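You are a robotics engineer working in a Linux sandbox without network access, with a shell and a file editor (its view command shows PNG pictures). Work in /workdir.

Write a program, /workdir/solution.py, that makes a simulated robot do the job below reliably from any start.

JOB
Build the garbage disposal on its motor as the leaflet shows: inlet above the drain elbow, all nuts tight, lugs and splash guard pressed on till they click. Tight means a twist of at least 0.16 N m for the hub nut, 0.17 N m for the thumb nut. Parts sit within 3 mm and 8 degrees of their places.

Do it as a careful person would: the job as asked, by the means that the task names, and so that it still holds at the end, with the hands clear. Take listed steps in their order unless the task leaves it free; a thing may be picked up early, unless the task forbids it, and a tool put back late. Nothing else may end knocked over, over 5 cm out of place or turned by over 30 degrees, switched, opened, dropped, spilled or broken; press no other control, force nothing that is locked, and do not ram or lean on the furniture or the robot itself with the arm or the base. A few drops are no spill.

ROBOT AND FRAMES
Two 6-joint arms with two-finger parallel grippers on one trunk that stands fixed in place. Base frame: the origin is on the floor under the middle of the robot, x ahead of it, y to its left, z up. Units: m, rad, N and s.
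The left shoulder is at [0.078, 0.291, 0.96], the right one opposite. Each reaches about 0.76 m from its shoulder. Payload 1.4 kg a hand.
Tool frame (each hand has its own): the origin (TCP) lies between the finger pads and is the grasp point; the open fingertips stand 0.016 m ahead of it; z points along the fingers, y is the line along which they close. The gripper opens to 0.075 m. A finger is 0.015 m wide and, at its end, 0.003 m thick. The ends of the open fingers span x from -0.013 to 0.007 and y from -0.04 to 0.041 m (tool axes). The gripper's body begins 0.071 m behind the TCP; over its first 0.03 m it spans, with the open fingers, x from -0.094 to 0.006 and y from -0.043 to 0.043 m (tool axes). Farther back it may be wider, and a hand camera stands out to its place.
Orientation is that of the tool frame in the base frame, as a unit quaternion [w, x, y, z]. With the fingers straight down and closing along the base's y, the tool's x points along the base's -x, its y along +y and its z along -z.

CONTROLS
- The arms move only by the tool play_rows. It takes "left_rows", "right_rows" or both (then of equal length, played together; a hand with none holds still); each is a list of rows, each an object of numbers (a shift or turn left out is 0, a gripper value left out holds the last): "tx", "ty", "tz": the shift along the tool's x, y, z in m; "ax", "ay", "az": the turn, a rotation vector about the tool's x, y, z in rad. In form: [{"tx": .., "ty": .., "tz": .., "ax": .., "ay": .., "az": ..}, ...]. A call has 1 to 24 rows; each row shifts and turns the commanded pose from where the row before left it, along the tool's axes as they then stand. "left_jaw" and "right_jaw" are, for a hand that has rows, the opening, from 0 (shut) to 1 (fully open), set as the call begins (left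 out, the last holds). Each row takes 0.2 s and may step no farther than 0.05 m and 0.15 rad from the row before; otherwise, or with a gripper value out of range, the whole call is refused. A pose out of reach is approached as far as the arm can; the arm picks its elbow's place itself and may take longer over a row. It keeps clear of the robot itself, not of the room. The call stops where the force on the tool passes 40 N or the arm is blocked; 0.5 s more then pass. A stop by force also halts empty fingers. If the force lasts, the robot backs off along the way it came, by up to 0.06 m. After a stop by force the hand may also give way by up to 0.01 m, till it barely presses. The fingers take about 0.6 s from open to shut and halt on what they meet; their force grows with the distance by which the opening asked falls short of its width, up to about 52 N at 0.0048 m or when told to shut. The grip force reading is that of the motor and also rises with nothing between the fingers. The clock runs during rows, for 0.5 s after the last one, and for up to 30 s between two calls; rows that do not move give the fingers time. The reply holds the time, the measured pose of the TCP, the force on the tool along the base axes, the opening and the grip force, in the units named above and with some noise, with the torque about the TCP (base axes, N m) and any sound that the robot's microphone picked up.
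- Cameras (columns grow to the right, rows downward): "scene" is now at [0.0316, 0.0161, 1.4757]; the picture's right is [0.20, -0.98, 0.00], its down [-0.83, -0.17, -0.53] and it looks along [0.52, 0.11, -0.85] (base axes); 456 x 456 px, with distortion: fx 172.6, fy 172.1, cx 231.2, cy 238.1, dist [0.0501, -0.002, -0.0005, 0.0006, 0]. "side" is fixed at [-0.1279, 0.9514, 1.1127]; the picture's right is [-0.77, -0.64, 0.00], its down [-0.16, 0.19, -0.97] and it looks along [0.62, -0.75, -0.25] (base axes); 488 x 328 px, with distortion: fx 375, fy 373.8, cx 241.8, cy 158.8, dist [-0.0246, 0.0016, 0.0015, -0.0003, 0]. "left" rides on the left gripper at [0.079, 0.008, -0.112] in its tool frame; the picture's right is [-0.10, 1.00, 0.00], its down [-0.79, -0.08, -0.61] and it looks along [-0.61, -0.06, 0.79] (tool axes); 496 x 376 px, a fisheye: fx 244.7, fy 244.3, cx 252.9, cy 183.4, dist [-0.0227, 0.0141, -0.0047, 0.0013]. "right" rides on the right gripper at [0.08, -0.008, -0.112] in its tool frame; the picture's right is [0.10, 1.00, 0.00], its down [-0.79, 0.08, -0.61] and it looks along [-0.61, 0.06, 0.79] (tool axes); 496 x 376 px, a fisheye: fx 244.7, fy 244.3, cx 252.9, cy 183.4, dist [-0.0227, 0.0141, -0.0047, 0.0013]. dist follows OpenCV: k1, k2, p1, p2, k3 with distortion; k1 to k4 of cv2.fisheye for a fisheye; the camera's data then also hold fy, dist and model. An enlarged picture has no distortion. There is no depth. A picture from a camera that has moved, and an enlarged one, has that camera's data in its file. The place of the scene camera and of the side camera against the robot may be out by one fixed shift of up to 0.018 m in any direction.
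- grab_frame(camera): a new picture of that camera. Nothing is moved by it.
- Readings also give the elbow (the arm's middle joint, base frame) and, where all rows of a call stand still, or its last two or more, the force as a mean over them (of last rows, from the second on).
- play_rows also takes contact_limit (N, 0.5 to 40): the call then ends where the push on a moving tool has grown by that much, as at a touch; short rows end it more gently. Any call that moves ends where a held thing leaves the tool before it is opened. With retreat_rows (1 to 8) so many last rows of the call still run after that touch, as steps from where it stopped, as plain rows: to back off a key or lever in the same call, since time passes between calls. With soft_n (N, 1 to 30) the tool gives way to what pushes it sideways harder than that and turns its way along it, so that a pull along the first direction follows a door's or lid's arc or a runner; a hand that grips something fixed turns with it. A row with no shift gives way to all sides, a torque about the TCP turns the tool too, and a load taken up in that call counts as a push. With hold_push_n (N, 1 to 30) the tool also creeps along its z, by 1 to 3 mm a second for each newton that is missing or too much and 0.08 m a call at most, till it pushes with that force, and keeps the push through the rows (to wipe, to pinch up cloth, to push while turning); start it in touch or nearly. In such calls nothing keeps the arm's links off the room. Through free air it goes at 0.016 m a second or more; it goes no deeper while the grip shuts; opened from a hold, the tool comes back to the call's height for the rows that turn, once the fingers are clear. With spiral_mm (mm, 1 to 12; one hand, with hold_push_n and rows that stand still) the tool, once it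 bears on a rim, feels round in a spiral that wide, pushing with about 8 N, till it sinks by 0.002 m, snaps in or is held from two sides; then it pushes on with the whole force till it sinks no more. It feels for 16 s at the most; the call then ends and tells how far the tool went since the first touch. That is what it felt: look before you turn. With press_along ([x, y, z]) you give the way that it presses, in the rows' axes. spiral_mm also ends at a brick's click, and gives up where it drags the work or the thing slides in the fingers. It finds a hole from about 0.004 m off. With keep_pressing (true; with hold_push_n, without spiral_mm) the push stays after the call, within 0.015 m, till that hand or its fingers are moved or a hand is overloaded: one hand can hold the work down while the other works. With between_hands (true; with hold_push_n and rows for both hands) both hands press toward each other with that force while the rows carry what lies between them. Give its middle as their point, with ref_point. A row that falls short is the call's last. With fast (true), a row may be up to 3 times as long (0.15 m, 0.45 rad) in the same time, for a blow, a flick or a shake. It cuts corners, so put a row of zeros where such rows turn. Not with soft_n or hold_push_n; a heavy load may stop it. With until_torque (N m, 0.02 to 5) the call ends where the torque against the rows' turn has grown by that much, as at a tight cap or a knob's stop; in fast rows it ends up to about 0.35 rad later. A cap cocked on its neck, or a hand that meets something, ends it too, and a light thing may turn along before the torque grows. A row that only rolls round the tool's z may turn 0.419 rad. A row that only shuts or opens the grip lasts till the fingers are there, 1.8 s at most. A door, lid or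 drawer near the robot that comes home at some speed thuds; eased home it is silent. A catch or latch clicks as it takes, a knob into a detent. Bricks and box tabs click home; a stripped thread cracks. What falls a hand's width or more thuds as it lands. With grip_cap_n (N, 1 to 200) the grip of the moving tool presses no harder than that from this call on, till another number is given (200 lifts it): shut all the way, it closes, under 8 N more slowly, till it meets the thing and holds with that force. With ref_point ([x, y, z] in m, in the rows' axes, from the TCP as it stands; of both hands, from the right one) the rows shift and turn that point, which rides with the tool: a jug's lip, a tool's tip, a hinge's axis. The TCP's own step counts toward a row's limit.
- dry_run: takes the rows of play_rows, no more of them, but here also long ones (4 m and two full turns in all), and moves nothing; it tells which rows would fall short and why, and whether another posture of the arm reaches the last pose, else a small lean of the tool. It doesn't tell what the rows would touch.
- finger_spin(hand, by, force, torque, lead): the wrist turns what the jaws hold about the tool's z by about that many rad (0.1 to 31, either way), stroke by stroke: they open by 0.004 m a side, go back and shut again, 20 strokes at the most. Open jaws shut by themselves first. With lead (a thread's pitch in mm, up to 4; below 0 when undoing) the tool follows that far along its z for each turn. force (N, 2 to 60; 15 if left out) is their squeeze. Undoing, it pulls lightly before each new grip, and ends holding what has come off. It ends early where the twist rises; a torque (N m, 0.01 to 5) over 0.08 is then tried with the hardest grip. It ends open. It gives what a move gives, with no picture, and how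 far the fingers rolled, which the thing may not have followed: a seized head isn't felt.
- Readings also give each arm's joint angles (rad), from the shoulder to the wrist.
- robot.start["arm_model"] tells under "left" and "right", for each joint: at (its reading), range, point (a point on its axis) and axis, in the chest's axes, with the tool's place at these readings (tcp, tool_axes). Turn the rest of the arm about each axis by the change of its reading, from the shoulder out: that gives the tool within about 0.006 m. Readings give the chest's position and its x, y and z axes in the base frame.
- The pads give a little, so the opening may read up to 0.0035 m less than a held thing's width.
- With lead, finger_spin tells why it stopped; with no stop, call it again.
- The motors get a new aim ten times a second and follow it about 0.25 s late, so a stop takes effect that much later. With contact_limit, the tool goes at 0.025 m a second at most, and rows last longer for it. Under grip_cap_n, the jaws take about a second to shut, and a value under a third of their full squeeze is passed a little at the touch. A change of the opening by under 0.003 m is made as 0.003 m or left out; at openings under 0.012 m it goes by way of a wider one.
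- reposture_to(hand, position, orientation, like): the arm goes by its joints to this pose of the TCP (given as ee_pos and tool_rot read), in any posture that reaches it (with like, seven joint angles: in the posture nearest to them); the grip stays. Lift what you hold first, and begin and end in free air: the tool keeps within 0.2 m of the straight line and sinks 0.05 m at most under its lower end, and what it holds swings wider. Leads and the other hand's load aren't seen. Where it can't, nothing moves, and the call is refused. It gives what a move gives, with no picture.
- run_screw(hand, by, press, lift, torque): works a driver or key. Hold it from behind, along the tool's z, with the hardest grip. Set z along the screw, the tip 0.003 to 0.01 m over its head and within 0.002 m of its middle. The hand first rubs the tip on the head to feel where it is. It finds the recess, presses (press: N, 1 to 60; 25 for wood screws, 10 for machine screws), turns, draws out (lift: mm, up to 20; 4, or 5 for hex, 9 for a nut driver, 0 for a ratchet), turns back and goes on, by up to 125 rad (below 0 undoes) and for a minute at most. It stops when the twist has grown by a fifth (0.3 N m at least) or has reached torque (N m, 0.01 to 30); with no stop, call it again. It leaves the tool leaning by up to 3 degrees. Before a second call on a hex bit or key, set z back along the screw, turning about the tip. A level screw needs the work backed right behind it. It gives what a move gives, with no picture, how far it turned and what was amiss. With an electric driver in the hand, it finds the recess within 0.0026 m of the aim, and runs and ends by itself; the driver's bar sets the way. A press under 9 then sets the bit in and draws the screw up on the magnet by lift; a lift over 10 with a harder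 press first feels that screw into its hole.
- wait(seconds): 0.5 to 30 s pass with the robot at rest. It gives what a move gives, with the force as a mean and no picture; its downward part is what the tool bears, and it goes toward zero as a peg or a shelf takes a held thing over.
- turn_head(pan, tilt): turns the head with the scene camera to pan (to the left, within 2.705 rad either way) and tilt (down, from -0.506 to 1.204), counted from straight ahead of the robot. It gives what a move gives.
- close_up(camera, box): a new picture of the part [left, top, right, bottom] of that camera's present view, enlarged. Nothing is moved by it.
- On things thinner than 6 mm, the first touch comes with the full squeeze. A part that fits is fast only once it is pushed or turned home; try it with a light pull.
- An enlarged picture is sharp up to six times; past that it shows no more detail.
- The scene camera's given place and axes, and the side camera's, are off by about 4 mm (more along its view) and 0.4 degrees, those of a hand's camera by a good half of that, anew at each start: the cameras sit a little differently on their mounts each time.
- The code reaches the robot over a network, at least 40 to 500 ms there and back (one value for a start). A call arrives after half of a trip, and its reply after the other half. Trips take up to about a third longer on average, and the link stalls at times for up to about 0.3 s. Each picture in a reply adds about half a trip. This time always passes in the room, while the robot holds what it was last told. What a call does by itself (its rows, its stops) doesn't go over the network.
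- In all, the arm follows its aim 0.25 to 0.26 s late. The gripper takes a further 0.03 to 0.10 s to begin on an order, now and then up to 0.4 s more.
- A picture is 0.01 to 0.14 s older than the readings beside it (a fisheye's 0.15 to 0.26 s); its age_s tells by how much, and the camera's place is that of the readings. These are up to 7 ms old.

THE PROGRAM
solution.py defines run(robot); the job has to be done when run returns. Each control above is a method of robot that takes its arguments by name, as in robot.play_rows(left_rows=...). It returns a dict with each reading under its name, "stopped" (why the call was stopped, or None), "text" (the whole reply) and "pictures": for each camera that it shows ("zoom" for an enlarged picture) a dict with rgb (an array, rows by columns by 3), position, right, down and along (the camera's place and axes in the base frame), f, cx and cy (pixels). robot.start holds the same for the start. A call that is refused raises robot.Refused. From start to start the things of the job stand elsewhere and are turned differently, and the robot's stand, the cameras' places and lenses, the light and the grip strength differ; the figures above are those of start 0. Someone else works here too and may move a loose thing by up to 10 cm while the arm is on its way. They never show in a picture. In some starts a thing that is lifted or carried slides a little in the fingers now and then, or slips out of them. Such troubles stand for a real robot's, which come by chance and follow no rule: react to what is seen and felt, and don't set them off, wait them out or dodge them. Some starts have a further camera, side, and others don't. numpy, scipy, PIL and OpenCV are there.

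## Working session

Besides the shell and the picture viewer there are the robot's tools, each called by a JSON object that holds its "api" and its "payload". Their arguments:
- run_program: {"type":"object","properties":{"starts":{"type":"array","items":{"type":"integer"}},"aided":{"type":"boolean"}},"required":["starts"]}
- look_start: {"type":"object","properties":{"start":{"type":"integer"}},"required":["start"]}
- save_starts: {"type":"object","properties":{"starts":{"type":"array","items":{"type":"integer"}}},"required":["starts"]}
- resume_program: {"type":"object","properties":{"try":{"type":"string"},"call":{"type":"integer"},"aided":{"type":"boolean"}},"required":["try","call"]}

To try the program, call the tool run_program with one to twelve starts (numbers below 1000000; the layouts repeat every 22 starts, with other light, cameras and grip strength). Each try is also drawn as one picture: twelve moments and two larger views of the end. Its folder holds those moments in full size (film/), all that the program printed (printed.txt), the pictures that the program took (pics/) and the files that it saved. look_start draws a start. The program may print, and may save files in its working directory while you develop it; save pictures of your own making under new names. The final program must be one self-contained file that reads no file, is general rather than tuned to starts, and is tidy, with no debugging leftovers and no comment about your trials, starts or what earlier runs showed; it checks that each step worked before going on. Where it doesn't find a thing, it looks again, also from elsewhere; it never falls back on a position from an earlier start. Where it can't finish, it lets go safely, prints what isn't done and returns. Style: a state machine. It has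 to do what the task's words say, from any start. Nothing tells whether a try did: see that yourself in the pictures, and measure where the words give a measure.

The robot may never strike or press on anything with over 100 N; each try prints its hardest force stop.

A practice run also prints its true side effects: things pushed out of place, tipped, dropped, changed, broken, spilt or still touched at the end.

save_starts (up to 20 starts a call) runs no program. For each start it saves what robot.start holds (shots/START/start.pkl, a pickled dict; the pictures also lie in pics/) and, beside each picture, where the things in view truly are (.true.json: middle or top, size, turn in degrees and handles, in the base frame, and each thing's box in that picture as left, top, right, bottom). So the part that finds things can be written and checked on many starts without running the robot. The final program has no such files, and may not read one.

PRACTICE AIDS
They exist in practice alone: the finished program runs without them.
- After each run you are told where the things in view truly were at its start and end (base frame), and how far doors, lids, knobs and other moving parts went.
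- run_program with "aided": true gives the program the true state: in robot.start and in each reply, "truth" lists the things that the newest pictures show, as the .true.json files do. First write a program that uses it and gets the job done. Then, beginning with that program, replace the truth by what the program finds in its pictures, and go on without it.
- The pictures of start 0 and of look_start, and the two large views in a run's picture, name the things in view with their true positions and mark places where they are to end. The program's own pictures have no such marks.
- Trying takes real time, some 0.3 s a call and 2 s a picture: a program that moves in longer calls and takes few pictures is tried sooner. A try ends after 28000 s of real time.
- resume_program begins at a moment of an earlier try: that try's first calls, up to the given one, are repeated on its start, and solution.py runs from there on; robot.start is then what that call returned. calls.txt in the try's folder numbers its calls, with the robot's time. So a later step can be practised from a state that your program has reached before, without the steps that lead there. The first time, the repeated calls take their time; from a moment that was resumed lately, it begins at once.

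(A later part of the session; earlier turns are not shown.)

```bash
cd /workdir && sed -n 420,600p src/i_job.py; cat src/h_skills.py
```

```text
            alike = arm is self.arm and norm(apart(T, arm.T)[3:]) < 0.6
            return (awkwardness(arm, T, FULL_GAP, 0.02, obstacles) + np.arccos(-T[2, 2]) + 2 * alike
                    - 6 * self.shown(T @ arm.mount, part))

        views = [(arm, pose(part.at + (part.kind.height + rise) * UP, tool_axes(bearing(part.at - arm.base), tilt) @ rot(2, roll)))
                 for arm in self.arms if arm.trusted for tilt in (0.1, 0.35, 0.6) for roll in (-1.6, -0.8, 0, 0.8, 1.6)
                 for rise in (0.03, 0.06)]
        self.arm, T = min(views, key=cost)
        self.reach(self.arm, T, FULL_GAP)
        return self.inspect

    def inspect(self):
        """Checks that the part sits in its place, and goes on to fasten it if it has to be fastened."""
        arm, seat, part = self.arm, self.seat, self.seat.part
        seat.looks += 1
        off = None
        if self.shown(arm.T @ arm.mount, part) > 0.25 or seat.looks > 1:
            off = self.see_part(arm, part)
        if off is None or not seat.holds(off):
            if seat.looks < 3:
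                return self.revisit
            part.fit_on(None)
            seat.part, seat.done = None, False
            if off is None:
                raise Setback('the %s is not on its seat' % seat.name, part)
            part.T = self.place @ off
            raise Setback('the %s sits badly' % seat.name)
        seat.looks = 0
        part.T = self.place @ flat(0, 0, 0, yaw_of(off))
        if seat.pitch and not seat.done:
            part.T = raised(part.T, np.clip(off[2, 3], 0, seat.rest))
            return self.screw
        if off[2, 3] > 2.5 * MM if seat.name == 'seal' else seat.name in PRESSING and not seat.clicked:
            part.T = raised(part.T, max(off[2, 3], 0))
            return self.press
        seat.done = True
        return self.choose

    def press(self):
        """Presses the part home with the fingertips."""
        seat, part = self.seat, self.seat.part
        seat.presses += 1
        if seat.presses > 4:
            self.setbacks += 20
            raise Setback('the %s does not go home' % seat.name)
        obstacles = Obstacles(self.others(part))

        def cost(option):
            arm, grip = option
            T = part.T @ grip.T
            return awkwardness(arm, T, grip.width, 0.03, obstacles) + 100 * arm.give(T, -20 * UP, False) + grip.blame

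        arm, grip = min(((arm, grip) for arm in self.arms if arm.trusted for grip in PRESSING[seat.name]), key=cost)
        self.arm, arm.clicked = arm, False
        grip.blame += 1.5
        self.reach(arm, raised(part.T @ grip.T, 0.03), max(grip.width, 0.036))
        top = self.see_place(arm, part)[1] @ inv(self.place) @ part.T @ grip.T
        home = raised(top, self.place[2, 3] - part.at[2])
        arm.arrive(raised(top, 0.006), gap=grip.width)
        arm.jiggle(raised(top, 0.006), raised(home, -0.005))
        if seat.name != 'seal':
            self.push(arm, home)
        arm.move(raised(top, 0.03), gap=max(grip.width, 0.036))
        seat.clicked = arm.clicked
        return self.inspect

    def screw(self):
        """Runs the nut down its thread, stroke by stroke, till it binds."""
        seat, nut = self.seat, self.seat.part
        obstacles = Obstacles(self.others(nut))
        strokes = [Wrench(arm, *best_stroke(arm, self.place[:3, 3], nut.kind, obstacles, 0.4 * seat.wrenches), seat)
                   for arm in self.arms if arm.trusted]
        wrench = self.wrench = max(strokes, key=lambda w: w.first - w.last + 0.3 * (w.arm is self.arm))
        note('wrench', wrench.arm.name, wrench.grip and wrench.grip.tilt / DEG, wrench.first - wrench.last)  #DBG
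        if wrench.first - wrench.last < 0.5:
            self.setbacks += 20
            raise Setback('no hand has room to turn the %s' % seat.name)
        arm = self.arm = wrench.arm
        seat.wrenches += 1
        wrench.axis = self.place[:3, 3]
        yaw = min(np.arange(wrench.last, wrench.first, 0.1),
                  key=lambda y: awkwardness(arm, wrench.at(y), 0.036, 0.03, obstacles))
        self.reach(arm, raised(wrench.at(yaw), wrench.grip.over + 0.015), 0.036)
        wrench.axis = self.see_place(arm)[1][:3, 3]
        arm.arrive(raised(wrench.at(yaw), wrench.grip.over + 0.005))
        arm.settle(wrench.at(yaw), 0)
        return self.run_down

    def run_down(self):
        seat, wrench = self.seat, self.wrench
        whole = 2 * np.pi * seat.rest / seat.pitch
        while seat.turned < 1.8 * whole:
            wrench.open_at(wrench.first)
            if not wrench.stroke(wary=seat.turned + wrench.first - wrench.last > whole - 4):
                return self.tighten
        seat.part.fit_on(None)
        seat.part = None
        raise Setback('the %s does not take on its thread' % seat.name)

    def tighten(self):
        seat, wrench = self.seat, self.wrench
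        period = seat.part.kind.period
        yaw = wrench.yaw + period * np.floor((min(wrench.first, (wrench.first + wrench.last) / 2 + 0.9) - wrench.yaw) / period)
        if not wrench.tighten(yaw):
            return self.run_down
        seat.done = True
        self.arm.shift((wrench.grip.over + 0.025) * UP, step=0.015)
        seat.part.T = self.place
        return self.inspect

    def recover(self):
        """Frees the hands, forgets what may have moved, and goes on to look over the table."""
        thing = self.lost
        if self.transfer:
            self.transfer.grip.blame += 1.5
        for arm in self.arms:
            if arm.held and arm.held.on:
                self.let_go(arm)
            elif arm.T[2, 3] < TABLE_Z + 0.25:
                if not arm.held:
                    arm.jaws(min(arm.gap + 0.012, FULL_GAP))
                arm.follow([arm.model.angles_near(raised(arm.T, 0.04))], 0.015)
        if thing in self.things and not thing.on and not any(t.on is thing for t in self.things):
            self.things.remove(thing)
        for arm in self.arms:
            self.unload(arm)
        return self.review

    def unload(self, arm):
        """Puts what the hand holds on a free place of the table."""
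        if arm.held:
            planner = self.planner(arm.held)
            goals = [T for spot in free_spots(arm.held, self.things, self.hull, [arm]) for T in turns(flat(*spot), 0)]
            goal = min(goals, key=lambda T: planner.rate(arm, T @ arm.grip.T, arm.grip.width + 0.012, 0.03, 0))
            self.put_down(arm, as_held(arm, goal))

    def finish(self):
        """Empties the hands, takes them clear, and tells what is not done."""
        for arm in self.arms:
            with contextlib.suppress(*self.faults):
                self.let_go(arm) if arm.held and arm.held.on else self.unload(arm)
            with contextlib.suppress(*self.faults):
                if not arm.held:
                    arm.jaws(max(arm.gap, 0.036))
                self.stow(arm)
        left = [seat.name for seat in self.seats if not seat.done]
        print('Not done: %s.' % ', '.join(left) if left else 'The disposal is built.')
        note('END', left)  #DBG


def run(robot):
    job = Job(robot)
    job.run(job.start)


FOLDED = np.array([-0.22, 0.36, -0.18, 0, 0])


def unshaded(eye, X, things):
    """Which points of the table show from the point eye past the tall things."""
    clear = np.ones(len(X), bool)
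    for thing in (t for t in things if t.name in PIPES):
        for height in np.array([0.2, 0.55, 0.9]) * thing.kind.height:
            passing = X + (eye - X) * height / (eye[2] - TABLE_Z)
            clear &= norm((passing - thing.at)[:, :2]) > thing.kind.foot + 0.015
    return clear


def in_sight(eye, X):
    """Which points a hand's camera at the pose eye has near and in view beside its fingers."""
    x, y, z = apply(inv(eye), X).T
    return (np.abs(x) < 0.9 * z) & (y < -0.12 * z) & (y > -0.8 * z) & (z < 0.6)


def showing(eye, X, solids):
    """The share of the points that show past the solids from the camera pose eye."""
    return 1 - hidden(View(np.zeros((1, 1, 3)), eye, 300.0, 0, 0), X, solids).mean()


def lookouts(arm, obstacles, fence, rolls=(-1.2, -0.6, 0, 0.6, 1.2)):
    """Poses in free air from which the hand's camera overlooks the table."""
    poses = [pose(arm.base + radius * heading(swing) + 0.04 * UP, tool_axes(swing, tilt) @ rot(2, roll))
             for swing in np.arange(-1.2, 1.3, 0.2) for roll in rolls
             for radius, tilt in ((0.22, 0), (0.3, 0), (0.3, 0.35), (0.37, 0.1), (0.45, 0.4), (0.54, 0.7))]
    return [T for T in poses if (T[0, 3] > 0.24 or T[1, 3] * arm.side > 0.28) and arm.spare(T) > 0.012
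            and depth_inside(fence, hand_ends(T)).min() > 0
            and obstacles.room(T, FULL_GAP) > 0.039 and obstacles.elbow_room(arm, arm.model.angles(T)[0]) > 0.03]


def as_held(arm, goal):
    """A goal for the held thing, turned by as much as the thing is turned in the fingers."""
    return goal @ flat(0, 0, 0, yaw_of(arm.grip.T @ arm.hold))


# ---------------------------------------------------------------- handling things

class Bench:
    """The arms, the head, what is known of the things, and the basic ways to find and move them."""

    def __init__(self, robot):
        self.head, self.arms = Head(robot), [Arm(robot, name) for name in SIDES]
        self.things, self.hull = [], None

    def named(self, name):
        return [t for t in self.things if t.name == name]

    @property
    def motor(self):
        return self.named('motor')[0]

    def others(self, *left_out):
        return [t for t in self.things if t not in left_out]

    def missing(self):
        return [name for name, count in COUNTS.items() for _ in range(count - len(self.named(name)))]

    def planner(self, thing, *left_out):
        return Planner(self.arms, thing, self.others(*left_out))

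    # ---- getting about

    @property
    def fence(self):
        """An outline within which a hand meets no wall: over the robot's platform, and round the parts' place."""
        X = [(x, y) for x in PLATFORM[:, 0] for y in PLATFORM[:, 1] + (0.06, -0.06)]
        if self.hull is not None:
            X += [p + 0.21 * heading(a)[:2] for p in self.hull for a in np.arange(12) * np.pi / 6]
        return outline_of(X)

    def travel(self, arm, goal, gap=None):
        """Takes the hand to the goal through free air."""
        postures = way_to(arm, goal, Obstacles(self.others(arm.held)), max(gap or 0, arm.gap), self.fence)
        arm.follow(postures, 0.048, gap, after=1)
        note('travel', arm.name, len(postures), goal, apart(goal, arm.T))  #DBG
        miss = apart(arm.model.true_pose(postures[-1]), arm.T)
        if norm(miss[:3]) > 0.03 or norm(miss[3:]) > 3 * DEG:
            note('RESTART')  #DBG
            arm.restart()
            arm.follow(postures[-1:], after=1)

    def stow(self, *arms):
        """Folds arms away, as far to their sides as the fence allows; tells whether one had to move."""
        moved = False
        for arm in arms:
            homes = [np.r_[swing * arm.side, FOLDED] for swing in (1.45, 1.05, 0.65, 0.3)]
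            home = next((a for a in homes if depth_inside(self.fence, chain(a, arm.side)[0][3]) > 0), homes[-1])
            if np.abs(arm.angles - home).max() > 0.15:
                self.travel(arm, arm.model.true_pose(home))
                moved = True
        return moved

    def reach(self, arm, goal, gap=None):
        self.stow(*(other for other in self.arms if other is not arm))
        self.travel(arm, goal, gap)

    # ---- finding things

    def bulk(self):
        return [solid for arm in self.arms for solid in arm.bulk()]

    def outline_table(self):
        """Notes the outline within which things have been seen to stand on the table."""
        X = [t.at[:2] + t.kind.foot * heading(a)[:2] for t in self.things if t.name != 'leaflet' for a in range(7)]
        self.hull = outline_of(X if self.hull is None else [*X, *self.hull])

    def survey(self):
        """Checks the known things and seeks the missing ones with the scene camera."""
        self.stow(*self.arms)
        wide, hiding, first = self.head.wide_view(), self.bulk(), self.hull is None
        bare = self.head.bare = self.head.find_table(wide)
        if not self.named('leaflet'):
            self.things += self.head.find_leaflet(wide, hiding)
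        view = self.head.table_view(bare)
        for thing in [t for t in self.things if t.loose and all(t is not arm.held for arm in self.arms)]:
            if self.is_gone(view, thing, hiding):
                self.things.remove(thing)
        self.things += search(view, self.missing(), bare, self.things, self.head.table)
        note('survey', self.missing()); shot(view, [t.solid for t in self.things], 'survey')  #DBG
        if len(self.things) < 4:
            raise Setback('too few of the parts show')
        if first:
            self.head.straighten(view, self.things)
        self.outline_table()

    def is_gone(self, view, thing, hiding):
        """Whether the view shows a thing's place clearly, and the thing is not there."""
        mesh, others = thing.kind.mesh, [t.solid for t in self.others(thing)] + hiding
        fit = locate(view, mesh, thing.T, spread((2, 2, 0.5), (0.2, 0.2, 3)), others)
        note('still there', thing.name, fit.score, fit.points)  #DBG
        return (fit.score < 0.45 and fit.points > 0.7 * len(outline(view, mesh, thing.T)[0])
                and table_around(view, thing, self.head.table, others) is not None)

    def comb(self, X, odds):
        """Seeks the missing things with the hands' cameras, first on the likeliest of the table's points."""
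        obstacles = Obstacles(self.things)
        posts = [(arm, T, in_sight(T @ arm.mount, X) & unshaded((T @ arm.mount)[:3, 3], X, self.things))
                 for arm in self.arms if arm.trusted and not arm.held for T in lookouts(arm, obstacles, self.fence)]
        for _ in range(14 if posts else 0):
            weight = odds * np.exp(np.minimum(depth_inside(self.hull, X), 0) / 0.06)
            arm, T, seen = max(posts, key=lambda post: weight[post[2]].sum())
            most = weight[seen].sum()
            if not self.missing() or most < 0.5:
                break
            self.reach(arm, T, FULL_GAP)
            arm.find_self(self.things)
            while self.missing() and weight[seen].sum() > 0.15 * most:
                near = norm(X[seen, None] - X) < 0.1
                middle = X[seen][np.argmax(near @ (weight * seen))]
                region = seen & (norm(X - middle) < 0.1)
                view = arm.close_view(middle, 0.17)
                table = table_colour(view, X[norm(X - middle) < 0.17])
                self.things += search(view, self.missing(), X[region], self.things, table, arm.own_solids(), 0.03)
                note('comb', arm.name, middle, weight[region].sum(), self.missing()); shot(view, [t.solid for t in self.things], 'comb')  #DBG
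                weight, odds = weight * ~region, odds * ~region
            self.outline_table()

    def find_motor(self):
        """Measures the motor's place anew with the scene camera."""
        self.stow(*self.arms)
        motor, mesh = self.motor, self.assembly()
        view = self.head.close_view(apply(motor.T, mesh.middle), 0.22)
        for shift, turn in ((10, 20), (40, 60)):
            fit = locate(view, mesh, motor.T, spread((shift, shift, 0.5), (0.2, 0.2, 7)), self.bulk(),
                         np.arange(-turn, turn + 1, 10) * DEG)
            note('motor', fit.score, fit.points, apart(fit.T, motor.T)); shot(view, [(mesh, fit.T)], 'motor')  #DBG
            if fit.score > 0.55:
                motor.T = level(fit.T, TABLE_Z)
                return
        raise Setback('the motor does not show', motor)

    def assembly(self, left_out=None):
        """The motor with what can be seen of the fitted parts, as one mesh in the motor's frame."""
        parts = [t for t in self.others(left_out) if t.on]
        if any(t.name == 'hopper' for t in parts):
            parts = [t for t in parts if t.name not in ('seal', 'turntable', 'lug', 'hub nut', 'grind ring')]
        return joined([(t.kind.mesh, inv(self.motor.T) @ t.T) for t in [self.motor, *parts]])

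    # ---- seeing with the hand

    def sight(self, arm, thing):
        """The pose of a thing as this hand's camera sees it."""
        kind = thing.kind
        view = arm.close_view(apply(thing.T, kind.mesh.middle), kind.mesh.radius + 0.012)
        cov = carried(arm.model.doubt(arm.angles), arm.T[:3, 3], thing.at) + spread((3, 3, 0), (0, 0, 4))
        yaws = all_yaws(kind) - kind.period / 2 if 0 < kind.period < 1.1 else (0,)
        others = arm.own_solids() + [t.solid for t in self.others(thing) if norm((t.at - thing.at)[:2]) < 0.2]
        fit = locate(view, kind.mesh, thing.T, cov, others, yaws)
        if fit.score < 0.6 and kind.period > 1.1:
            turned_fit = locate(view, kind.mesh, thing.T, cov, others, np.array([-24, -12, 12, 24]) * DEG)
            fit = turned_fit if turned_fit.score > fit.score + 0.05 else fit
        note('sight', thing.name, fit.score, fit.points, apart(fit.T, thing.T)); shot(view, [(kind.mesh, fit.T)], 'sight ' + thing.name, others)  #DBG
        if fit.score < 0.42:
            raise Setback('the %s is not where it was' % thing.name, thing)
        if thing.name in PIPES:
            return face(view, thing, fit.T, others)
        turn = yaw_of(inv(thing.T) @ fit.T)
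        return fit.T @ flat(0, 0, 0, wrap(turn, kind.period or 1e-9) - turn)

    def look_for_pipe(self, thing):
        """Looks at the motor or the hopper from a new place, where its pipe should show in the likely headings."""
        pipe, obstacles = PIPES[thing.name].quads[::5, 0], Obstacles(self.things)
        poses = [thing.T @ flat(0, 0, 0, k * 120 * DEG) for k in np.argsort(-thing.headings)]

        def worth(post):
            eye = post[1] @ post[0].mount
            shares = [showing(eye, apply(T, pipe), [(thing.kind.mesh, T)]) for T in poses]
            novelty = min([0.15, *(norm(eye[:3, 3] - earlier) for earlier in thing.eyes)])
            return np.dot(shares, (2, 2, 1)) + 8 * novelty - 2 * norm(eye[:3, 3] - thing.at)

        posts = [(arm, T) for arm in self.arms if arm.trusted for T in lookouts(arm, obstacles, self.fence)
                 if in_sight(T @ arm.mount, thing.at + 0.05 * UP)]
        arm, T = max(posts, key=worth) if posts else (self.arms[0], self.arms[0].T)
        thing.eyes.append((T @ arm.mount)[:3, 3])
        if posts:
            self.reach(arm, T, FULL_GAP)
            arm.find_self(self.things)
            self.sight(arm, thing)

    def measure_hold(self, arm):
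        """Measures how the thing sits in the fingers; tells how far that is from what was thought."""
        mesh, load, T = arm.held.mesh, arm.load, arm.T
        view = arm.close_view(apply(load, mesh.middle), mesh.radius + 0.01)
        others = arm.own_solids() + [t.solid for t in self.others(arm.held) if t.name in PIPES]
        if len(outline(view, mesh, load, others)[0]) < 0.5 * len(outline(view, mesh, load, arm.own_solids())[0]):
            note('hold hidden')  #DBG
            return 0.0
        axes = np.kron(np.eye(2), T[:3, :3])
        covs = [carried(axes @ spread((shift, 0.4, shift), (turn / 2, turn, turn)) @ axes.T,
                        apply(T, (0, 0, 0.01)), load[:3, 3]) for shift, turn in ((2, 3), (5, 8))]
        if arm.held.name == 'seal':
            scores = {}
            for squash in np.unique(np.minimum((arm.gap + np.arange(0.4, 3, 0.4) * MM) / arm.grip.width, 1)):
                arm.held.squash = squash
                scores[squash] = locate(view, arm.held.mesh, load, covs[1], others).score
            arm.held.squash = max(scores, key=scores.get)
            mesh = arm.held.mesh
        fits = []
        for cov in covs:
            fits.append(locate(view, mesh, load, cov, others))
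            if fits[-1].score > 0.6:
                break
        fit = fits[0] if fits[0].score > fits[-1].score - 0.05 else fits[-1]
        note('hold', arm.held.name, arm.held.squash, fit.score, fit.points, len(fits), axes.T @ apart(fit.T, load)); shot(view, [(mesh, fit.T)], 'hold ' + arm.held.name, others)  #DBG
        if fit.score < (0.33 if fit is fits[0] else 0.45):
            raise Setback('the %s does not show in the fingers' % arm.held.name)
        if arm.held.kind.period == 0:
            fit.T = fit.T @ flat(0, 0, 0, yaw_of(inv(fit.T) @ load))
        arm.hold = inv(T) @ fit.T
        return norm(apart(fit.T, load)[:2])

    # ---- taking and leaving

    def hover(self, arm, thing, grip):
        """Brings the open hand over a thing for the grip; gives the thing's pose as the hand sees it."""
        self.reach(arm, raised(thing.T @ grip.T, grip.over + 0.025), max(grip.width + 0.014, 0.036))
        arm.find_self(self.things)
        thought = thing.T
        seen = self.sight(arm, thing)
        off = apart(seen, thought)
        if arm.spare(seen @ grip.T) < -MM or norm(off[:2]) > 0.02 or abs(off[5]) > 0.6:
            thing.T = level(seen, thing.T[2, 3])
            raise Setback('the %s is not as handy as it seemed' % thing.name)
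        return seen

    def descend(self, arm, grip, seen, opening):
        """Lowers the hand to the grip on a thing that it has seen at a pose."""
        T = seen @ grip.T
        free = arm.arrive(raised(T, grip.over + 0.005), gap=opening)
        if free:
            arm.settle(T, 0.5)
            miss = apart(arm.T, T)[:3]
            note('at grasp', apart(arm.T, T))  #DBG
            free = norm(miss) < 10 * MM and (norm(miss) < 3 * MM and miss[2] < 1.8 * MM or arm.arrive(T, 2))
        if not free:
            arm.restart()
            raise Setback('something is in the way of the %s hand' % arm.name)

    def grasp(self, arm, thing, grip):
        """Shuts the fingers on a thing; gives its pose in the tool frame."""
        seen = self.hover(arm, thing, grip)
        self.descend(arm, grip, seen, grip.width + 0.014)
        arm.jaws(0, grip.squeeze)
        note('gap', arm.gap, apart(arm.T, seen @ grip.T))  #DBG
        if not max(grip.width - 0.007, 0.0015) < arm.gap < grip.width + 0.004:
            raise Setback('the fingers missed the %s' % thing.name, thing)
        hold = inv(arm.T) @ seen
        hold[1, 3] = inv(grip.T)[1, 3]
        return hold

    def pick(self, arm, thing, grip):
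        hold = self.grasp(arm, thing, grip)
        if thing.name == 'seal':
            hold = hold @ flat(0, 0, 0, bearing(inv(hold)[:3, 1]) - np.pi / 2)
        arm.held, arm.hold, arm.grip = thing, hold, grip
        arm.shift((0.035 if thing.at[2] < TABLE_Z + 0.02 else 0.05) * UP, step=0.012)
        self.measure_hold(arm)

    def let_go(self, arm, room=0.006):
        thing = arm.held
        thing.T, thing.squash, arm.held = arm.load, 1.0, None
        arm.jaws(arm.grip.width + room)
        arm.shift((arm.grip.over + 0.025) * UP, step=0.015)

    def put_down(self, arm, goal):
        thing = arm.held
        self.travel(arm, raised(goal, 0.03) @ inv(arm.hold))
        arm.find_self(self.things)
        with contextlib.suppress(Setback):
            self.measure_hold(arm)
        arm.arrive(raised(goal, 0.008) @ inv(arm.hold))
        arm.jiggle(raised(goal, 0.008) @ inv(arm.hold), raised(goal, -0.006) @ inv(arm.hold))
        self.let_go(arm, 0.012)
        thing.T = level(thing.T, TABLE_Z)
        thing.T = level(self.sight(arm, thing), TABLE_Z)

    def draw(self, tow):
        """Draws a thing over the table by an ear, which is lifted a little so that the thing slides lightly.
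        The pull is raised or eased, leg by leg, as the hand lags behind its aim or runs ahead of it."""
        arm, thing = tow.arm, tow.thing
        lift, pull = (15.0, 6.0) if thing.name == 'motor' else (1.0, 1.0)
        hold = self.grasp(arm, thing, tow.grip)
        poses = [T @ inv(tow.path[0]) @ arm.T for T in tow.path]
        way = poses[-1][:3, 3] - poses[0][:3, 3]
        way /= norm(way)
        for leg in [poses[:1]] + [poses[n:n + 2] for n in range(1, len(poses), 2)] + 4 * [poses[-1:]]:
            forces = [up * UP + pull * way for up in np.linspace(lift, 0, 16)]
            force = next((force for force in forces if arm.give(leg[-1], force) < MOST_GIVE), forces[-1])
            arm.follow([arm.pushing(T, force) for T in leg], 0.011, after=1)
            lag = (leg[-1][:3, 3] - arm.T[:3, 3]) @ way
            note('  leg', pull, force[2], arm.give(leg[-1], force), apart(arm.T, leg[-1]), arm.force / 1e3)  #DBG
            if leg[-1] is poses[-1] and lag < 0.008:
                break
            pull = np.clip(pull + 130 * lag, 0, 20)
        thing.T = level(arm.T @ hold, TABLE_Z)
        note('drawn', apart(thing.T, tow.path[-1]), arm.force / 1e3)  #DBG
        arm.move(thing.T @ inv(hold), step=0.012, after=1)
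        arm.jaws(tow.grip.width + 0.014)
        arm.shift((tow.grip.over + 0.025) * UP, step=0.015)
        thing.T = level(self.sight(arm, thing), TABLE_Z)
```

```bash
cd /workdir && cat src/d_kin.py src/e_arm.py
```

```text
# ---------------------------------------------------------------- arm geometry

SIDES = {'left': 1, 'right': -1}
UPPER_ARM, FOREARM = np.array([0, 0, 0.264]), np.array([0.245, 0, 0.06])
WRIST, HAND = np.array([0, 0, -0.074]), np.array([-0.044, 0, -0.1663])
LIMITS = np.array([[-2.5, 2.5], [-1.53, 2.05], [-1.53, 1.48], [-3.1, -0.035], [-1.53, 1.53], [-2.05, 2.05]])
STRAIGHT_AHEAD = np.array([0, 0.27, -0.13, -0.14, 0, 0])


def arm_base(side):
    return np.array([0.06, 0.3 * side, 0.96])


def chain(a, side):
    """A point on each joint's axis, the axes, and the pose of the TCP."""
    points, axes, p, R = [], [], arm_base(side), np.eye(3)
    for angle, axis, link in zip(a, (2, 1, 1, 1, 0, 2), ((0.02, 0, 0), UPPER_ARM, FOREARM, WRIST, (0, 0, 0), HAND)):
        points.append(p)
        axes.append(R[:, axis])
        R = R @ rot(axis, angle)
        p = p + R @ link
    return np.array(points), np.array(axes), pose(p, R @ FINGERS_DOWN)


def solve_arm(T, side):
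    """Joint angles for a pose of the TCP, and the reach in m that is left to spare (below 0: out of reach)."""
    R = T[:3, :3] @ FINGERS_DOWN
    knuckle = T[:3, 3] - R @ HAND - arm_base(side)
    swing = np.arctan2(knuckle[1], knuckle[0])
    M = rot(2, -swing) @ R
    pitch = np.arctan2(M[0, 2], M[2, 2])
    r = np.hypot(*knuckle[:2]) - 0.02 - WRIST[2] * np.sin(pitch)
    z = knuckle[2] - WRIST[2] * np.cos(pitch)
    upper, fore, span = norm(UPPER_ARM), norm(FOREARM), np.hypot(r, z)
    bend = np.arccos(np.clip((span ** 2 - upper ** 2 - fore ** 2) / (2 * upper * fore), -1, 1))
    shoulder = np.arctan2(r, z) - np.arctan2(fore * np.sin(bend), upper + fore * np.cos(bend))
    elbow = bend - np.arctan2(FOREARM[0], FOREARM[2])
    a = np.array([swing, shoulder, elbow, pitch - shoulder - elbow, -np.arcsin(np.clip(M[1, 2], -1, 1)),
                  np.arctan2(M[1, 0], M[1, 1])])
    room = np.minimum(a - LIMITS[:, 0], LIMITS[:, 1] - a).min()
    return a, min(upper + fore - span, 0.2 * room)


def eased(a, bend, margin):
    """The posture a, with its elbow bent by at least so much and its joints a margin off their ends."""
    more = max(bend - a[2] - np.arctan2(FOREARM[0], FOREARM[2]), 0)
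    return np.clip(a + more * np.array([0, -0.5, 1, -0.5, 0, 0]), LIMITS[:, 0] + margin, LIMITS[:, 1] - margin)


def within_reach(T, side, bend=0.15, margin=0.008):
    """T, or a pose near it that neither stretches the arm nor brings a joint to its end."""
    return chain(eased(solve_arm(T, side)[0], bend, margin), side)[2]


def joint_loads(a):
    """Rough gravity torques (N m) on the six joints."""
    upper, fore, hand = a[1], a[1] + a[2], a[1] + a[2] + a[3]
    wrist = -1.5 * np.sin(hand)
    elbow = wrist + 4.6 * np.cos(fore) + 1.1 * np.sin(fore)
    return np.array([0, elbow + 8.1 * np.sin(upper), elbow, wrist, -0.65 * np.sin(a[4]) * np.cos(hand), 0])


class Calibration:
    """Maps what an arm reads to where its hand truly is; learnt from the views of the hand's camera.

    The errors are: joint offsets, a nudge of the base, a nudge of the tool, and the give of the joints under load.
    What is left of them with the hand straight ahead is taken as the offset of the whole arm against the table."""

    PRIOR = np.r_[np.array([0.7, 0.7, 1, 3.5, 2.5, 2.5]) * DEG, [25 * MM] * 2, 8 * MM, [0.6 * DEG] * 3,
                  [1.5 * MM] * 3, [0.4 * DEG] * 3, np.array([0, 0.1, 0.1, 0.6, 1, 0]) * DEG + 1e-9]
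    PLAY = spread(1.5, 0.35)

    def __init__(self, side):
        self.side, self.errors = side, np.zeros(24)
        self.sightings = [(STRAIGHT_AHEAD, chain(STRAIGHT_AHEAD, side)[2], spread((12, 12, 8), 6))]
        self.base = self.tool = np.eye(4)
        self.offset = np.zeros(3)
        self.update()

    def bend(self, a):
        return self.errors[:6] + self.errors[18:] * joint_loads(a)

    def true_pose(self, a):
        return self.base @ chain(a + self.bend(a), self.side)[2] @ self.tool

    def angles(self, T):
        """The angles to be read with the hand truly at T, and the reach left to spare, as read and in truth."""
        a, spare = solve_arm(inv(self.base) @ T @ inv(self.tool), self.side)
        a = a - self.bend(a - self.bend(a))
        return a, min(spare, solve_arm(shifted(T, -self.offset), self.side)[1],
                      0.2 * np.minimum(a - LIMITS[:, 0], LIMITS[:, 1] - a).min())

    def angles_near(self, T, bend=0.33, margin=0.03):
        """The angles for T, or for a pose near it that keeps the elbow bent and the joints off their ends."""
        T = shifted(within_reach(shifted(T, -self.offset), self.side, bend, margin), self.offset)
        return eased(self.angles(T)[0], bend, margin)

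    def slopes(self, a):
        points, axes, T = chain(a + self.bend(a), self.side)
        joints = np.r_[np.cross(axes, T[:3, 3] - points).T, axes.T]
        base = np.eye(6)
        base[:3, 3:] = -skew(T[:3, 3] - arm_base(self.side))
        return np.c_[joints, base, np.kron(np.eye(2), T[:3, :3]), joints * joint_loads(a)]

    def doubt(self, a):
        """Covariance of the hand's true pose."""
        J = self.slopes(a)
        return J @ self.cov @ J.T + self.PLAY

    def learn(self, a, T, cov):
        self.sightings.append((a, T, cov + self.PLAY))
        self.update()

    def update(self):
        for round_ in range(3):
            H, g = np.diag(self.PRIOR ** -2), -self.errors / self.PRIOR ** 2
            for a, T, cov in self.sightings:
                miss, J, W = apart(T, self.true_pose(a)), self.slopes(a), np.linalg.inv(cov)
                if round_:
                    W = W / (1 + miss @ W @ miss / 20)
                H, g = H + J.T @ W @ J, g + J.T @ W @ miss
            self.cov = np.linalg.inv(H)
            self.errors = self.errors + self.cov @ g
            centre = pose(arm_base(self.side))
            self.base = nudge(centre, self.errors[6:12]) @ inv(centre)
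            self.tool = nudge(np.eye(4), self.errors[12:18])
        self.offset = apart(self.true_pose(STRAIGHT_AHEAD), chain(STRAIGHT_AHEAD, self.side)[2])[:3]


# ---------------------------------------------------------------- one arm with its hand and camera

FULL_GAP = 0.075
ROW_KEYS = ('tx', 'ty', 'tz', 'ax', 'ay', 'az')
QUIVER = np.array([0.007, 0.011, -0.008, 0.008, -0.010, 0.010])
STIFFNESS = np.array([80, 80, 80, 10, 10, 10])
MOST_GIVE = 0.097


class Setback(Exception):
    """A step did not work out; the job goes on by looking and trying again. The thing, if any, may lie elsewhere."""

    def __init__(self, text, thing=None):
        super().__init__(text)
        self.thing = thing


class Arm:
    """Poses are true ones, as far as the calibration knows them. Moves are relative to where the hand has got to."""

    def __init__(self, robot, name):
        self.robot, self.name, self.side = robot, name, SIDES[name]
        self.base = arm_base(self.side)
        self.held = self.hold = self.grip = None
        self.clicked = self.trusted = False
        self.take(robot.start)
        self.restart()
        self.model = Calibration(self.side)
        self.lens = robot.start['pictures'][name]
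        self.mount = inv(self.read) @ camera_pose(self.lens)

    def take(self, reply):
        w, x, y, z = reply[self.name + '_tool_rot']
        self.read = pose(reply[self.name + '_ee_pos'], Rotation.from_quat([x, y, z, w]).as_matrix())
        self.angles = solve_arm(self.read, self.side)[0]
        self.gap = reply[self.name + '_finger_gap']
        self.force, self.twist = np.array(reply[self.name + '_force']), reply[self.name + '_ft_torque'][2]
        self.clicked |= any(sound in str(reply.get('heard')) for sound in ('snap', 'click'))
        if reply.get('heard'): note('HEARD', reply['heard'])  #DBG
        return reply

    def restart(self):
        """Takes the commanded pose to be the measured one."""
        self.aim, self.lead = self.read, np.zeros(6)

    @property
    def T(self):
        return self.model.true_pose(self.angles)

    @property
    def load(self):
        """The pose of the held thing."""
        return self.T @ self.hold

    def spare(self, T):
        return self.model.angles(T)[1]

    # ---- moving

    def follow(self, postures, step=0.025, gap=None, before=0, after=0, learn=0.0, **options):
        """Leads the hand through a list of joint angles, with still rows before and after. In free air, the share
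        learn of what it then falls short by is added to all later commands. False if a torque ended it."""
        turn = 0.44 if options.get('fast') else 0.145
        aims = [self.aim] * before
        for a in postures:
            start = aims[-1] if aims else self.aim
            d = apart(within_reach(nudge(chain(a, self.side)[2], self.lead), self.side), start)
            n = int(np.ceil(max(norm(d[:3]) / step, norm(d[3:]) / turn, 1e-6)))
            aims += [nudge(start, d * k / n) for k in range(1, n + 1)]
        aims += aims[-1:] * after
        if gap is not None:
            options[self.name + '_jaw'] = float(np.clip(gap / FULL_GAP, 0, 1))
        for first in range(0, len(aims), 24):
            rows = []
            for aim in aims[first:first + 24]:
                D, self.aim = inv(self.aim) @ aim, aim
                rows.append(dict(zip(ROW_KEYS, map(float, np.r_[D[:3, 3], rot_log(D[:3, :3])]))))
            try:
                stopped = self.take(self.robot.play_rows(**{self.name + '_rows': rows}, **options))['stopped']
            except self.robot.Refused as refusal:
                stopped = 'was refused a move: %s' % refusal
            if stopped:
                self.restart()
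                if 'torque grew' in stopped:
                    return False
                lost = self.held if 'left the tool' in stopped else None
                if lost:
                    lost.T, lost.squash, self.held = self.load, 1.0, None
                raise Setback('the %s arm %s' % (self.name, stopped), lost)
        if learn:
            self.lead = self.lead + learn * apart(chain(postures[-1], self.side)[2], self.read)
        return True

    def move(self, *poses, **options):
        """Goes in straight lines through the poses."""
        return self.follow([self.model.angles_near(T, 0.2, 0.008) for T in poses], **options)

    def shift(self, d, **options):
        return self.move(shifted(self.T, d), **options)

    def settle(self, T, learn=0.6, **options):
        """Goes to T and quivers there, less and less, so that the joints' friction does not hold it off."""
        a = self.model.angles(T)[0]
        return self.follow([a + k * QUIVER for k in (1, -0.8, 0.6, -0.4, 0.2, 0)], 0.02, learn=learn, **options)

    def arrive(self, T, tries=4, **options):
        """Settles at T, and does so again while the hand is still off it. False if something holds the hand up."""
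        before = np.full(3, np.inf)
        for _ in range(tries):
            self.settle(T, 0.8, **options)
            note('   arrive', apart(self.T, T))  #DBG
            miss = apart(self.T, T)[:3]
            if norm(miss) < 2.5 * MM:
                break
            if miss[2] > 4 * MM and norm(miss - before) < 0.4 * norm(miss):
                return False
            before = miss
        return True

    def jiggle(self, start, end, step=2.5 * MM, **options):
        """Goes slowly from one pose to another, with a slight quiver."""
        n = 1 + int(norm(end[:3, 3] - start[:3, 3]) / step)
        return self.follow([self.model.angles(blend(start, end, k / n))[0] + (k < n) * 0.5 * (-1) ** k * QUIVER
                            for k in range(1, n + 1)], **options)

    def pushing(self, T, force):
        """The angles to ask for, so that the soft joints hold the hand at T while its tips push with the force."""
        a = self.model.angles(T)[0]
        points, axes, hand = chain(a, self.side)
        return a + np.cross(axes, apply(hand, (0, 0, 0.012)) - points) @ force / STIFFNESS

    def give(self, T, force, now=True):
        """How far the command for such a push lies from the hand. Past MOST_GIVE the arm counts as blocked."""
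        return norm(apart(self.model.true_pose(self.pushing(T, force)), self.T if now else T)[:3])

    def jaws(self, gap, force=200.0):
        rows = 1 + int(abs(gap - self.gap) / 0.03) + (4 if force < 200 else 1 if gap == 0 else 0)
        return self.follow([], gap=gap, before=rows, grip_cap_n=force)

    # ---- seeing

    def own_solids(self):
        T = self.T
        return [(fingers_mesh(self.gap), T), (PALM, T), PLATFORM_SOLID]

    def bulk(self):
        """The whole arm, roughly, as it hides things from the scene camera."""
        T = self.T
        joints = [*apply(self.model.base, chain(self.angles, self.side)[0][1:5]), apply(T, (-0.044, 0, -0.1))]
        return [*map(rod, joints, joints[1:], (0.06, 0.07, 0.05, 0.05))] + self.own_solids() + [(HAND_CAMERA, T)]

    def wide_view(self):
        picture = self.robot.grab_frame(camera=self.name)['pictures'][self.name]
        rgb, f, cx, cy = straightened(picture)
        return View(rgb, self.T @ self.mount, f, cx, cy)

    def close_view(self, centre, radius):
        eye = self.T @ self.mount
        box = box_round(self.lens, apply(inv(eye), centre), radius)
        picture = self.robot.close_up(camera=self.name, box=box)['pictures']['zoom']
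        return View(picture['rgb'], eye, picture['f'], picture['cx'], picture['cy'])

    def find_fingers(self):
        """Measures how the camera sits against the open fingers."""
        T = self.T
        view = self.close_view(apply(T, (0, 0, -0.02)), 0.075)
        fit = locate(view, fingers_mesh(self.gap), T, carried(spread(2.5, 0.2), view.T[:3, 3], T[:3, 3]), [(PALM, T)])
        note('fingers', self.name, fit.score, apart(inv(fit.T) @ view.T, self.mount))  #DBG
        if fit.score > 0.45:
            self.mount = inv(fit.T) @ view.T
        return fit.score > 0.45

    def find_self(self, things):
        """Improves the calibration by a view of things whose places are known."""
        view, T = self.wide_view(), self.T
        hand = pose(T[:3, 3])
        solids = [(t.kind.mesh, inv(hand) @ t.T) for t in things
                  if t is not self.held and view.inside(view.project(t.at), -30)]
        if len(solids) < 2:
            return False
        scene = joined(solids)
        scene.middle, scene.radius = apply(view.T, (0, 0, 0.25)) - T[:3, 3], 0.15
        doubt = self.model.doubt(self.angles)
        unsure = doubt[3:, 3:].trace() > (2.5 * DEG) ** 2
        others = self.own_solids() + ([(self.held.mesh, self.load)] if self.held else [])
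        fit = locate(view, scene, hand, 2 * doubt, others, np.array([0, -3, 3, -6, 6]) * DEG if unsure else (0,))
        fit = refine(view, scene, fit.T, hand, spread(20, 5), others, (3, 1.5))
        note('self', self.name, fit.score, fit.points, apart(hand @ inv(fit.T) @ T, T))  #DBG
        if fit.score < 0.5 or fit.points < 120:
            return False
        self.model.learn(self.angles, hand @ inv(fit.T) @ T, 3 * fit.cov)
        return True
```

```bash
cd /workdir && cat dev/fake.py; cat dev/t_ear.py; cat dev/ckl.py; cat dg.sh sb.sh
```

```text
# dry run of solution.py against a crude kinematic stand-in: checks the planning over the layouts
import runpy,pickle,json,os,sys,glob,time
os.environ['OMP_NUM_THREADS']=os.environ['OPENBLAS_NUM_THREADS']='1'
import numpy as np
def one(s):
    os.makedirs(f'/tmp/fk/{s}',exist_ok=True);os.chdir(f'/tmp/fk/{s}')
    G=runpy.run_path('/workdir/solution.py');G=G['run'].__globals__;G['CFG'].clear();G['CFG']['fake']=1
    st=pickle.load(open(f'/workdir/shots/{s}/start.pkl','rb'));th={}
    for f in sorted(glob.glob(f'/workdir/shots/{s}/pics/*.true.json')):
        for t in json.load(open(f))['things']: th[(t['name'],tuple(t['centre']))]=t
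    Rot=G['Rotation'];Thing=G['Thing'];S={'w':0,'job':None}
    class R:
        class Refused(Exception): pass
        def __init__(s): s.start=st;s.r=dict(st);s.r['stopped']=None
        def play_rows(s,**k):
            for h in('left','right'):
                if h+'_rows' not in k: continue
                w,x,y,z=s.r[h+'_tool_rot'];M=Rot.from_quat([x,y,z,w]).as_matrix();p=np.array(s.r[h+'_ee_pos'])
                assert 1<=len(k[h+'_rows'])<=24
                for row in k[h+'_rows']:
                    t=np.array([row.get(c,0) for c in('tx','ty','tz')]);a=np.array([row.get(c,0) for c in('ax','ay','az')])
                    assert np.linalg.norm(t)<=.05*(3 if k.get('fast') else 1) and (np.linalg.norm(a)<=.15*(3 if k.get('fast') else 1)),row
                    p=p+M@t;M=M@Rot.from_rotvec(a).as_matrix();s.r['t']+=.2
                q=Rot.from_matrix(M).as_quat();s.r[h+'_tool_rot']=[q[3],*q[:3]];s.r[h+'_ee_pos']=list(p)
                if h+'_jaw' in k: s.r[h+'_finger_gap']=k[h+'_jaw']*.075 or S['w']
                j=S['job'];s.r[h+'_ft_torque']=[0,0,.5 if j and j.seat and j.seat.turned>37 else 0];s.r['heard']='snap' if k.get(h+'_jaw') is None and S.get('push') else None
            s.r['t']+=.7;return dict(s.r)
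        def grab_frame(s,camera): s.r['t']+=.4;return dict(text='',pictures={camera:st['pictures'][camera]})
        def close_up(s,camera,box): s.r['t']+=.4;return dict(text='',pictures={'zoom':st['pictures'][camera]})
    G['locate']=G['refine']=lambda v,m,T,*a,**k:G['Fit'](T,G['spread'](.3,.1),.8,300)
    def face(v,t,T,o): t.headings=t.headings+[40,0,0];return T
    G['face']=face
    B=G['Bench'];_g=B.grasp;_p=G['Workshop'].push
    def grasp(b,arm,thing,grip): S['w']=grip.width-.001;return _g(b,arm,thing,grip)
    def push(b,arm,T): arm.clicked=b.seat.name!='lug' or arm.give(T,-26*G['UP'],False)<.097 or not arm.held;G['note']('most','%s%.0f'%(b.seat.name[0]+'h'*bool(arm.held),20*.097/arm.give(T,-20*G['UP'],False)))
    _sp=G['Workshop'].see_part
    def see_part(b,arm,part): return G['flat'](0,0,0,G['yaw_of'](_sp(b,arm,part)))
    G['Workshop'].see_part=see_part
    def survey(b):
        S['job']=b;b.stow(*b.arms)
        if b.hull is None:
            for t in th.values():
                k=G['tkind'](t)
                if k in G['COUNTS']: b.things.append(Thing(k,G['tpose'](t)))
            L=json.load(open('/workdir/dev/leaf.json')).get(str(s))
            if L: b.things.append(Thing('leaflet',G['flat'](*L)))
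            for n in b.missing():
                print(s,'not in truth:',n);b.outline_table();t=Thing(n,np.eye(4));t.T=G['flat'](*G['free_spots'](t,b.things,b.hull,b.arms)[0]);b.things.append(t)
            S['first']=[Thing(t.name,t.T) for t in b.things]
        b.outline_table()
    B.grasp,B.survey,G['Workshop'].push=grasp,survey,push
    G['print']=lambda *a,**k: print(*a,**k) if k else None
    t0=time.time();G['run'](R())
    L=open('log.txt').read().splitlines();g=lambda k:[l.split(' ',2)[2] for l in L if l.split(' ')[2:3]==[k] ]
    out=f"{s}: t={G['CLOCK']['t']:.0f} cpu={time.time()-t0:.0f} "+' | '.join([x for x in g('tow') if 'None' not in x or '[]' not in x][-1:]+['aside %d'%sum('== move_aside' in l for l in L),'pulls %d'%sum('== pull' in l for l in L),'wr '+' '.join(x.split()[1][0]+x.split()[-1] for x in g('wrench')),' '.join(x[5:] for x in g('most')),'lift '+' '.join(l.split()[4] for l in [l for l in L if ' leg ' in l][:1]),'rev %d'%sum('== revisit' in l for l in L)]+list(dict.fromkeys([x[5:] for x in g('plan') if 'True' not in x or float(x.split()[-2])>4.5]+g('SETBACK')))+[x[:20] for x in g('END')]).replace(' 740.0','').replace(' l0.0','').replace('.0 ',' ')
    if any('CRASH' in l for l in L): out+='\n'+'\n'.join(L[-8:])
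    j=S['job'];pickle.dump(([(t.name,t.T) for t in S['first']],[(t.name,t.T) for t in j.things],j.hull),open('first.pkl','wb'))
    if j.seat:
        for t in j.named(j.seat.name):
            if t.loose:
                P=j.planner(t);goals=G['turns'](G['raised'](j.place,j.seat.rest),j.seat.period)
                out+='\n     '+t.name+' '+' '.join('%s take %.1f r%.3f place %.1f r%.3f;'%(a.name,min(P.taking(a,t.T,g) for g in t.kind.grips),np.hypot(*(t.at-a.base)[:2]),min(P.rate(a,T@g.T,g.width+.006,j.seat.entry+.015-j.seat.rest,.008) for g in t.kind.grips for T in goals),np.hypot(*(j.place[:3,3]-a.base)[:2])) for a in j.arms)
    return out
if __name__=='__main__':
    import multiprocessing as mp
    ss=range(22) if sys.argv[1]=='all' else [int(x) for x in sys.argv[1].split(',')]
    with mp.Pool(2,maxtasksperchild=1) as P:
        for o in P.imap(one,ss): print(o,flush=True)
exec(open('dev/ckl.py').read())
j=ck('046_start34',None,'choose'); arm=j.arms[0]; arm.model=Calibration(1); arm.trusted=True
nut=Thing('thumb nut',np.eye(4))
print('r_ear: angle -> stroke/tilt/placing cost/shown')
for r in (.42,.45,.47,.49,.50,.51,.52,.53):
    row=[]
    for ang in (0,15,30,45,60,90):
        p=arm.base*(1,1,0)+(r,0,TABLE_Z); c=p-.094*heading(ang*DEG)
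        M=flat(*c,ang*DEG-60*DEG); th=grown(M,nut); ob=Obstacles(th)
        axis=p+.155*UP
        g,f,l=best_stroke(arm,axis,nut.kind,ob,0)
        opts=[(awkwardness(arm,T@gr.T,.03,.019,ob,8*MM)+abs(gr.tilt-12*DEG),gr,T) for gr in nut.kind.grips[:9] for T in turns(raised(flat(*axis),.006),10*DEG)]
        c,gr,T=min(opts,key=lambda o:o[0])
        eye=raised(T@gr.T,.008)@arm.mount
        sh=showing(eye,apply(T,nut.kind.points),[t.solid for t in th])
        row.append('%3d: %.1f/%2.0f/%4.1f/%.1f'%(ang,f-l,g.tilt/DEG if g else 0,c,sh))
    print(r,' | '.join(row))
import os,glob,sys,pickle
os.environ['OMP_NUM_THREADS']=os.environ['OPENBLAS_NUM_THREADS']='1'
for _f in sorted(glob.glob('/workdir/src/*.py')): exec(compile(open(_f).read(),_f,'exec'))
note=shot=lambda *a,**k:None
np.set_printoptions(precision=3,suppress=True,linewidth=200)
def ck(run,n=None,state='*'):
    class U(pickle.Unpickler):
        def persistent_load(s,k): return None if k[0]=='robot' else KINDS[k[1]] if k[0]=='kind' else globals()[k[1]]
    fs=sorted(glob.glob('/workdir/runs/%s/ck/%s_%s.pkl'%(run,'*' if n is None else '%04d'%n,state)),key=os.path.getmtime)
    return U(open(fs[-1 if n is None else 0],'rb')).load()[0]
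#!/bin/bash
# dg.sh RUN... : digest of logs
cd /workdir; python3 - "$@" <<'Q'
import sys,re,glob
for d in sorted(sum([glob.glob('runs/%s*'%a) for a in sys.argv[1:]],[])):
    L=open(d+'/log.txt').read().splitlines();print('#####',d)
    cur=None;out=[]
    def flush():
        if out: print(cur,':',' '.join(out))
    tw=[];miss=0;pushes=[]
    for l in L:
        w=l.split()
        if len(w)<3: continue
        if w[2]=='==':
            m=re.match(r'.*== (\w+) (.*) real',l);st,seat=m.group(1),m.group(2)
            if miss: out.append('m%d'%miss);miss=0
            if tw: out.append('tw(%s)'%','.join(tw[-3:]));tw=[]
            if pushes: out.append('F(%s)'%pushes[-1]);pushes=[]
            if st=='choose': continue
            if seat!=cur: flush();out=[];cur=seat;out.append('@'+w[0])
            if st not in('plan','fetch','insert','inspect','make_room','run_down','tighten'): out.append(st)
        elif w[2]=='miss': miss+=1
        elif w[2]=='twist': tw.append(w[3])
        elif w[2]=='push': pushes.append(w[3]+'/'+w[4])
        elif w[2]=='HEARD': out.append('<%s>'%' '.join(w[3:])[:12])
        elif w[2]=='SETBACK': out.append('!!'+' '.join(w[3:9]))
        elif w[2]=='sink':
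            z=float(l.split('[')[1].split()[2]);out.append('s%.0f'%z)
        elif w[2] in('part','sight','hold','assembly','self','motor'):
            sc=[float(x) for x in w[3:7] if re.fullmatch(r'[\d.]+',x)]
            s=sc[1] if w[2]=='hold' and len(sc)>1 else sc[0] if sc else 1
            if s<0.55: out.append('%s=%.2f'%(w[2],s))
        elif w[2]=='wrench': out.append('w%s%s'%(w[3][0],w[5]))
        elif w[2] in('RESTART','CRASH','END'): out.append(' '.join(w[2:]))
    flush()
Q
#!/bin/bash
# sb.sh RUN [before] : context of setbacks
cd /workdir; grep -v -e ' cand ' -e ' face ' -e ' comb ' -e 'still there' runs/$1/log.txt | grep -B${2:-6} -m${3:-9} SETBACK | cut -c1-140
```

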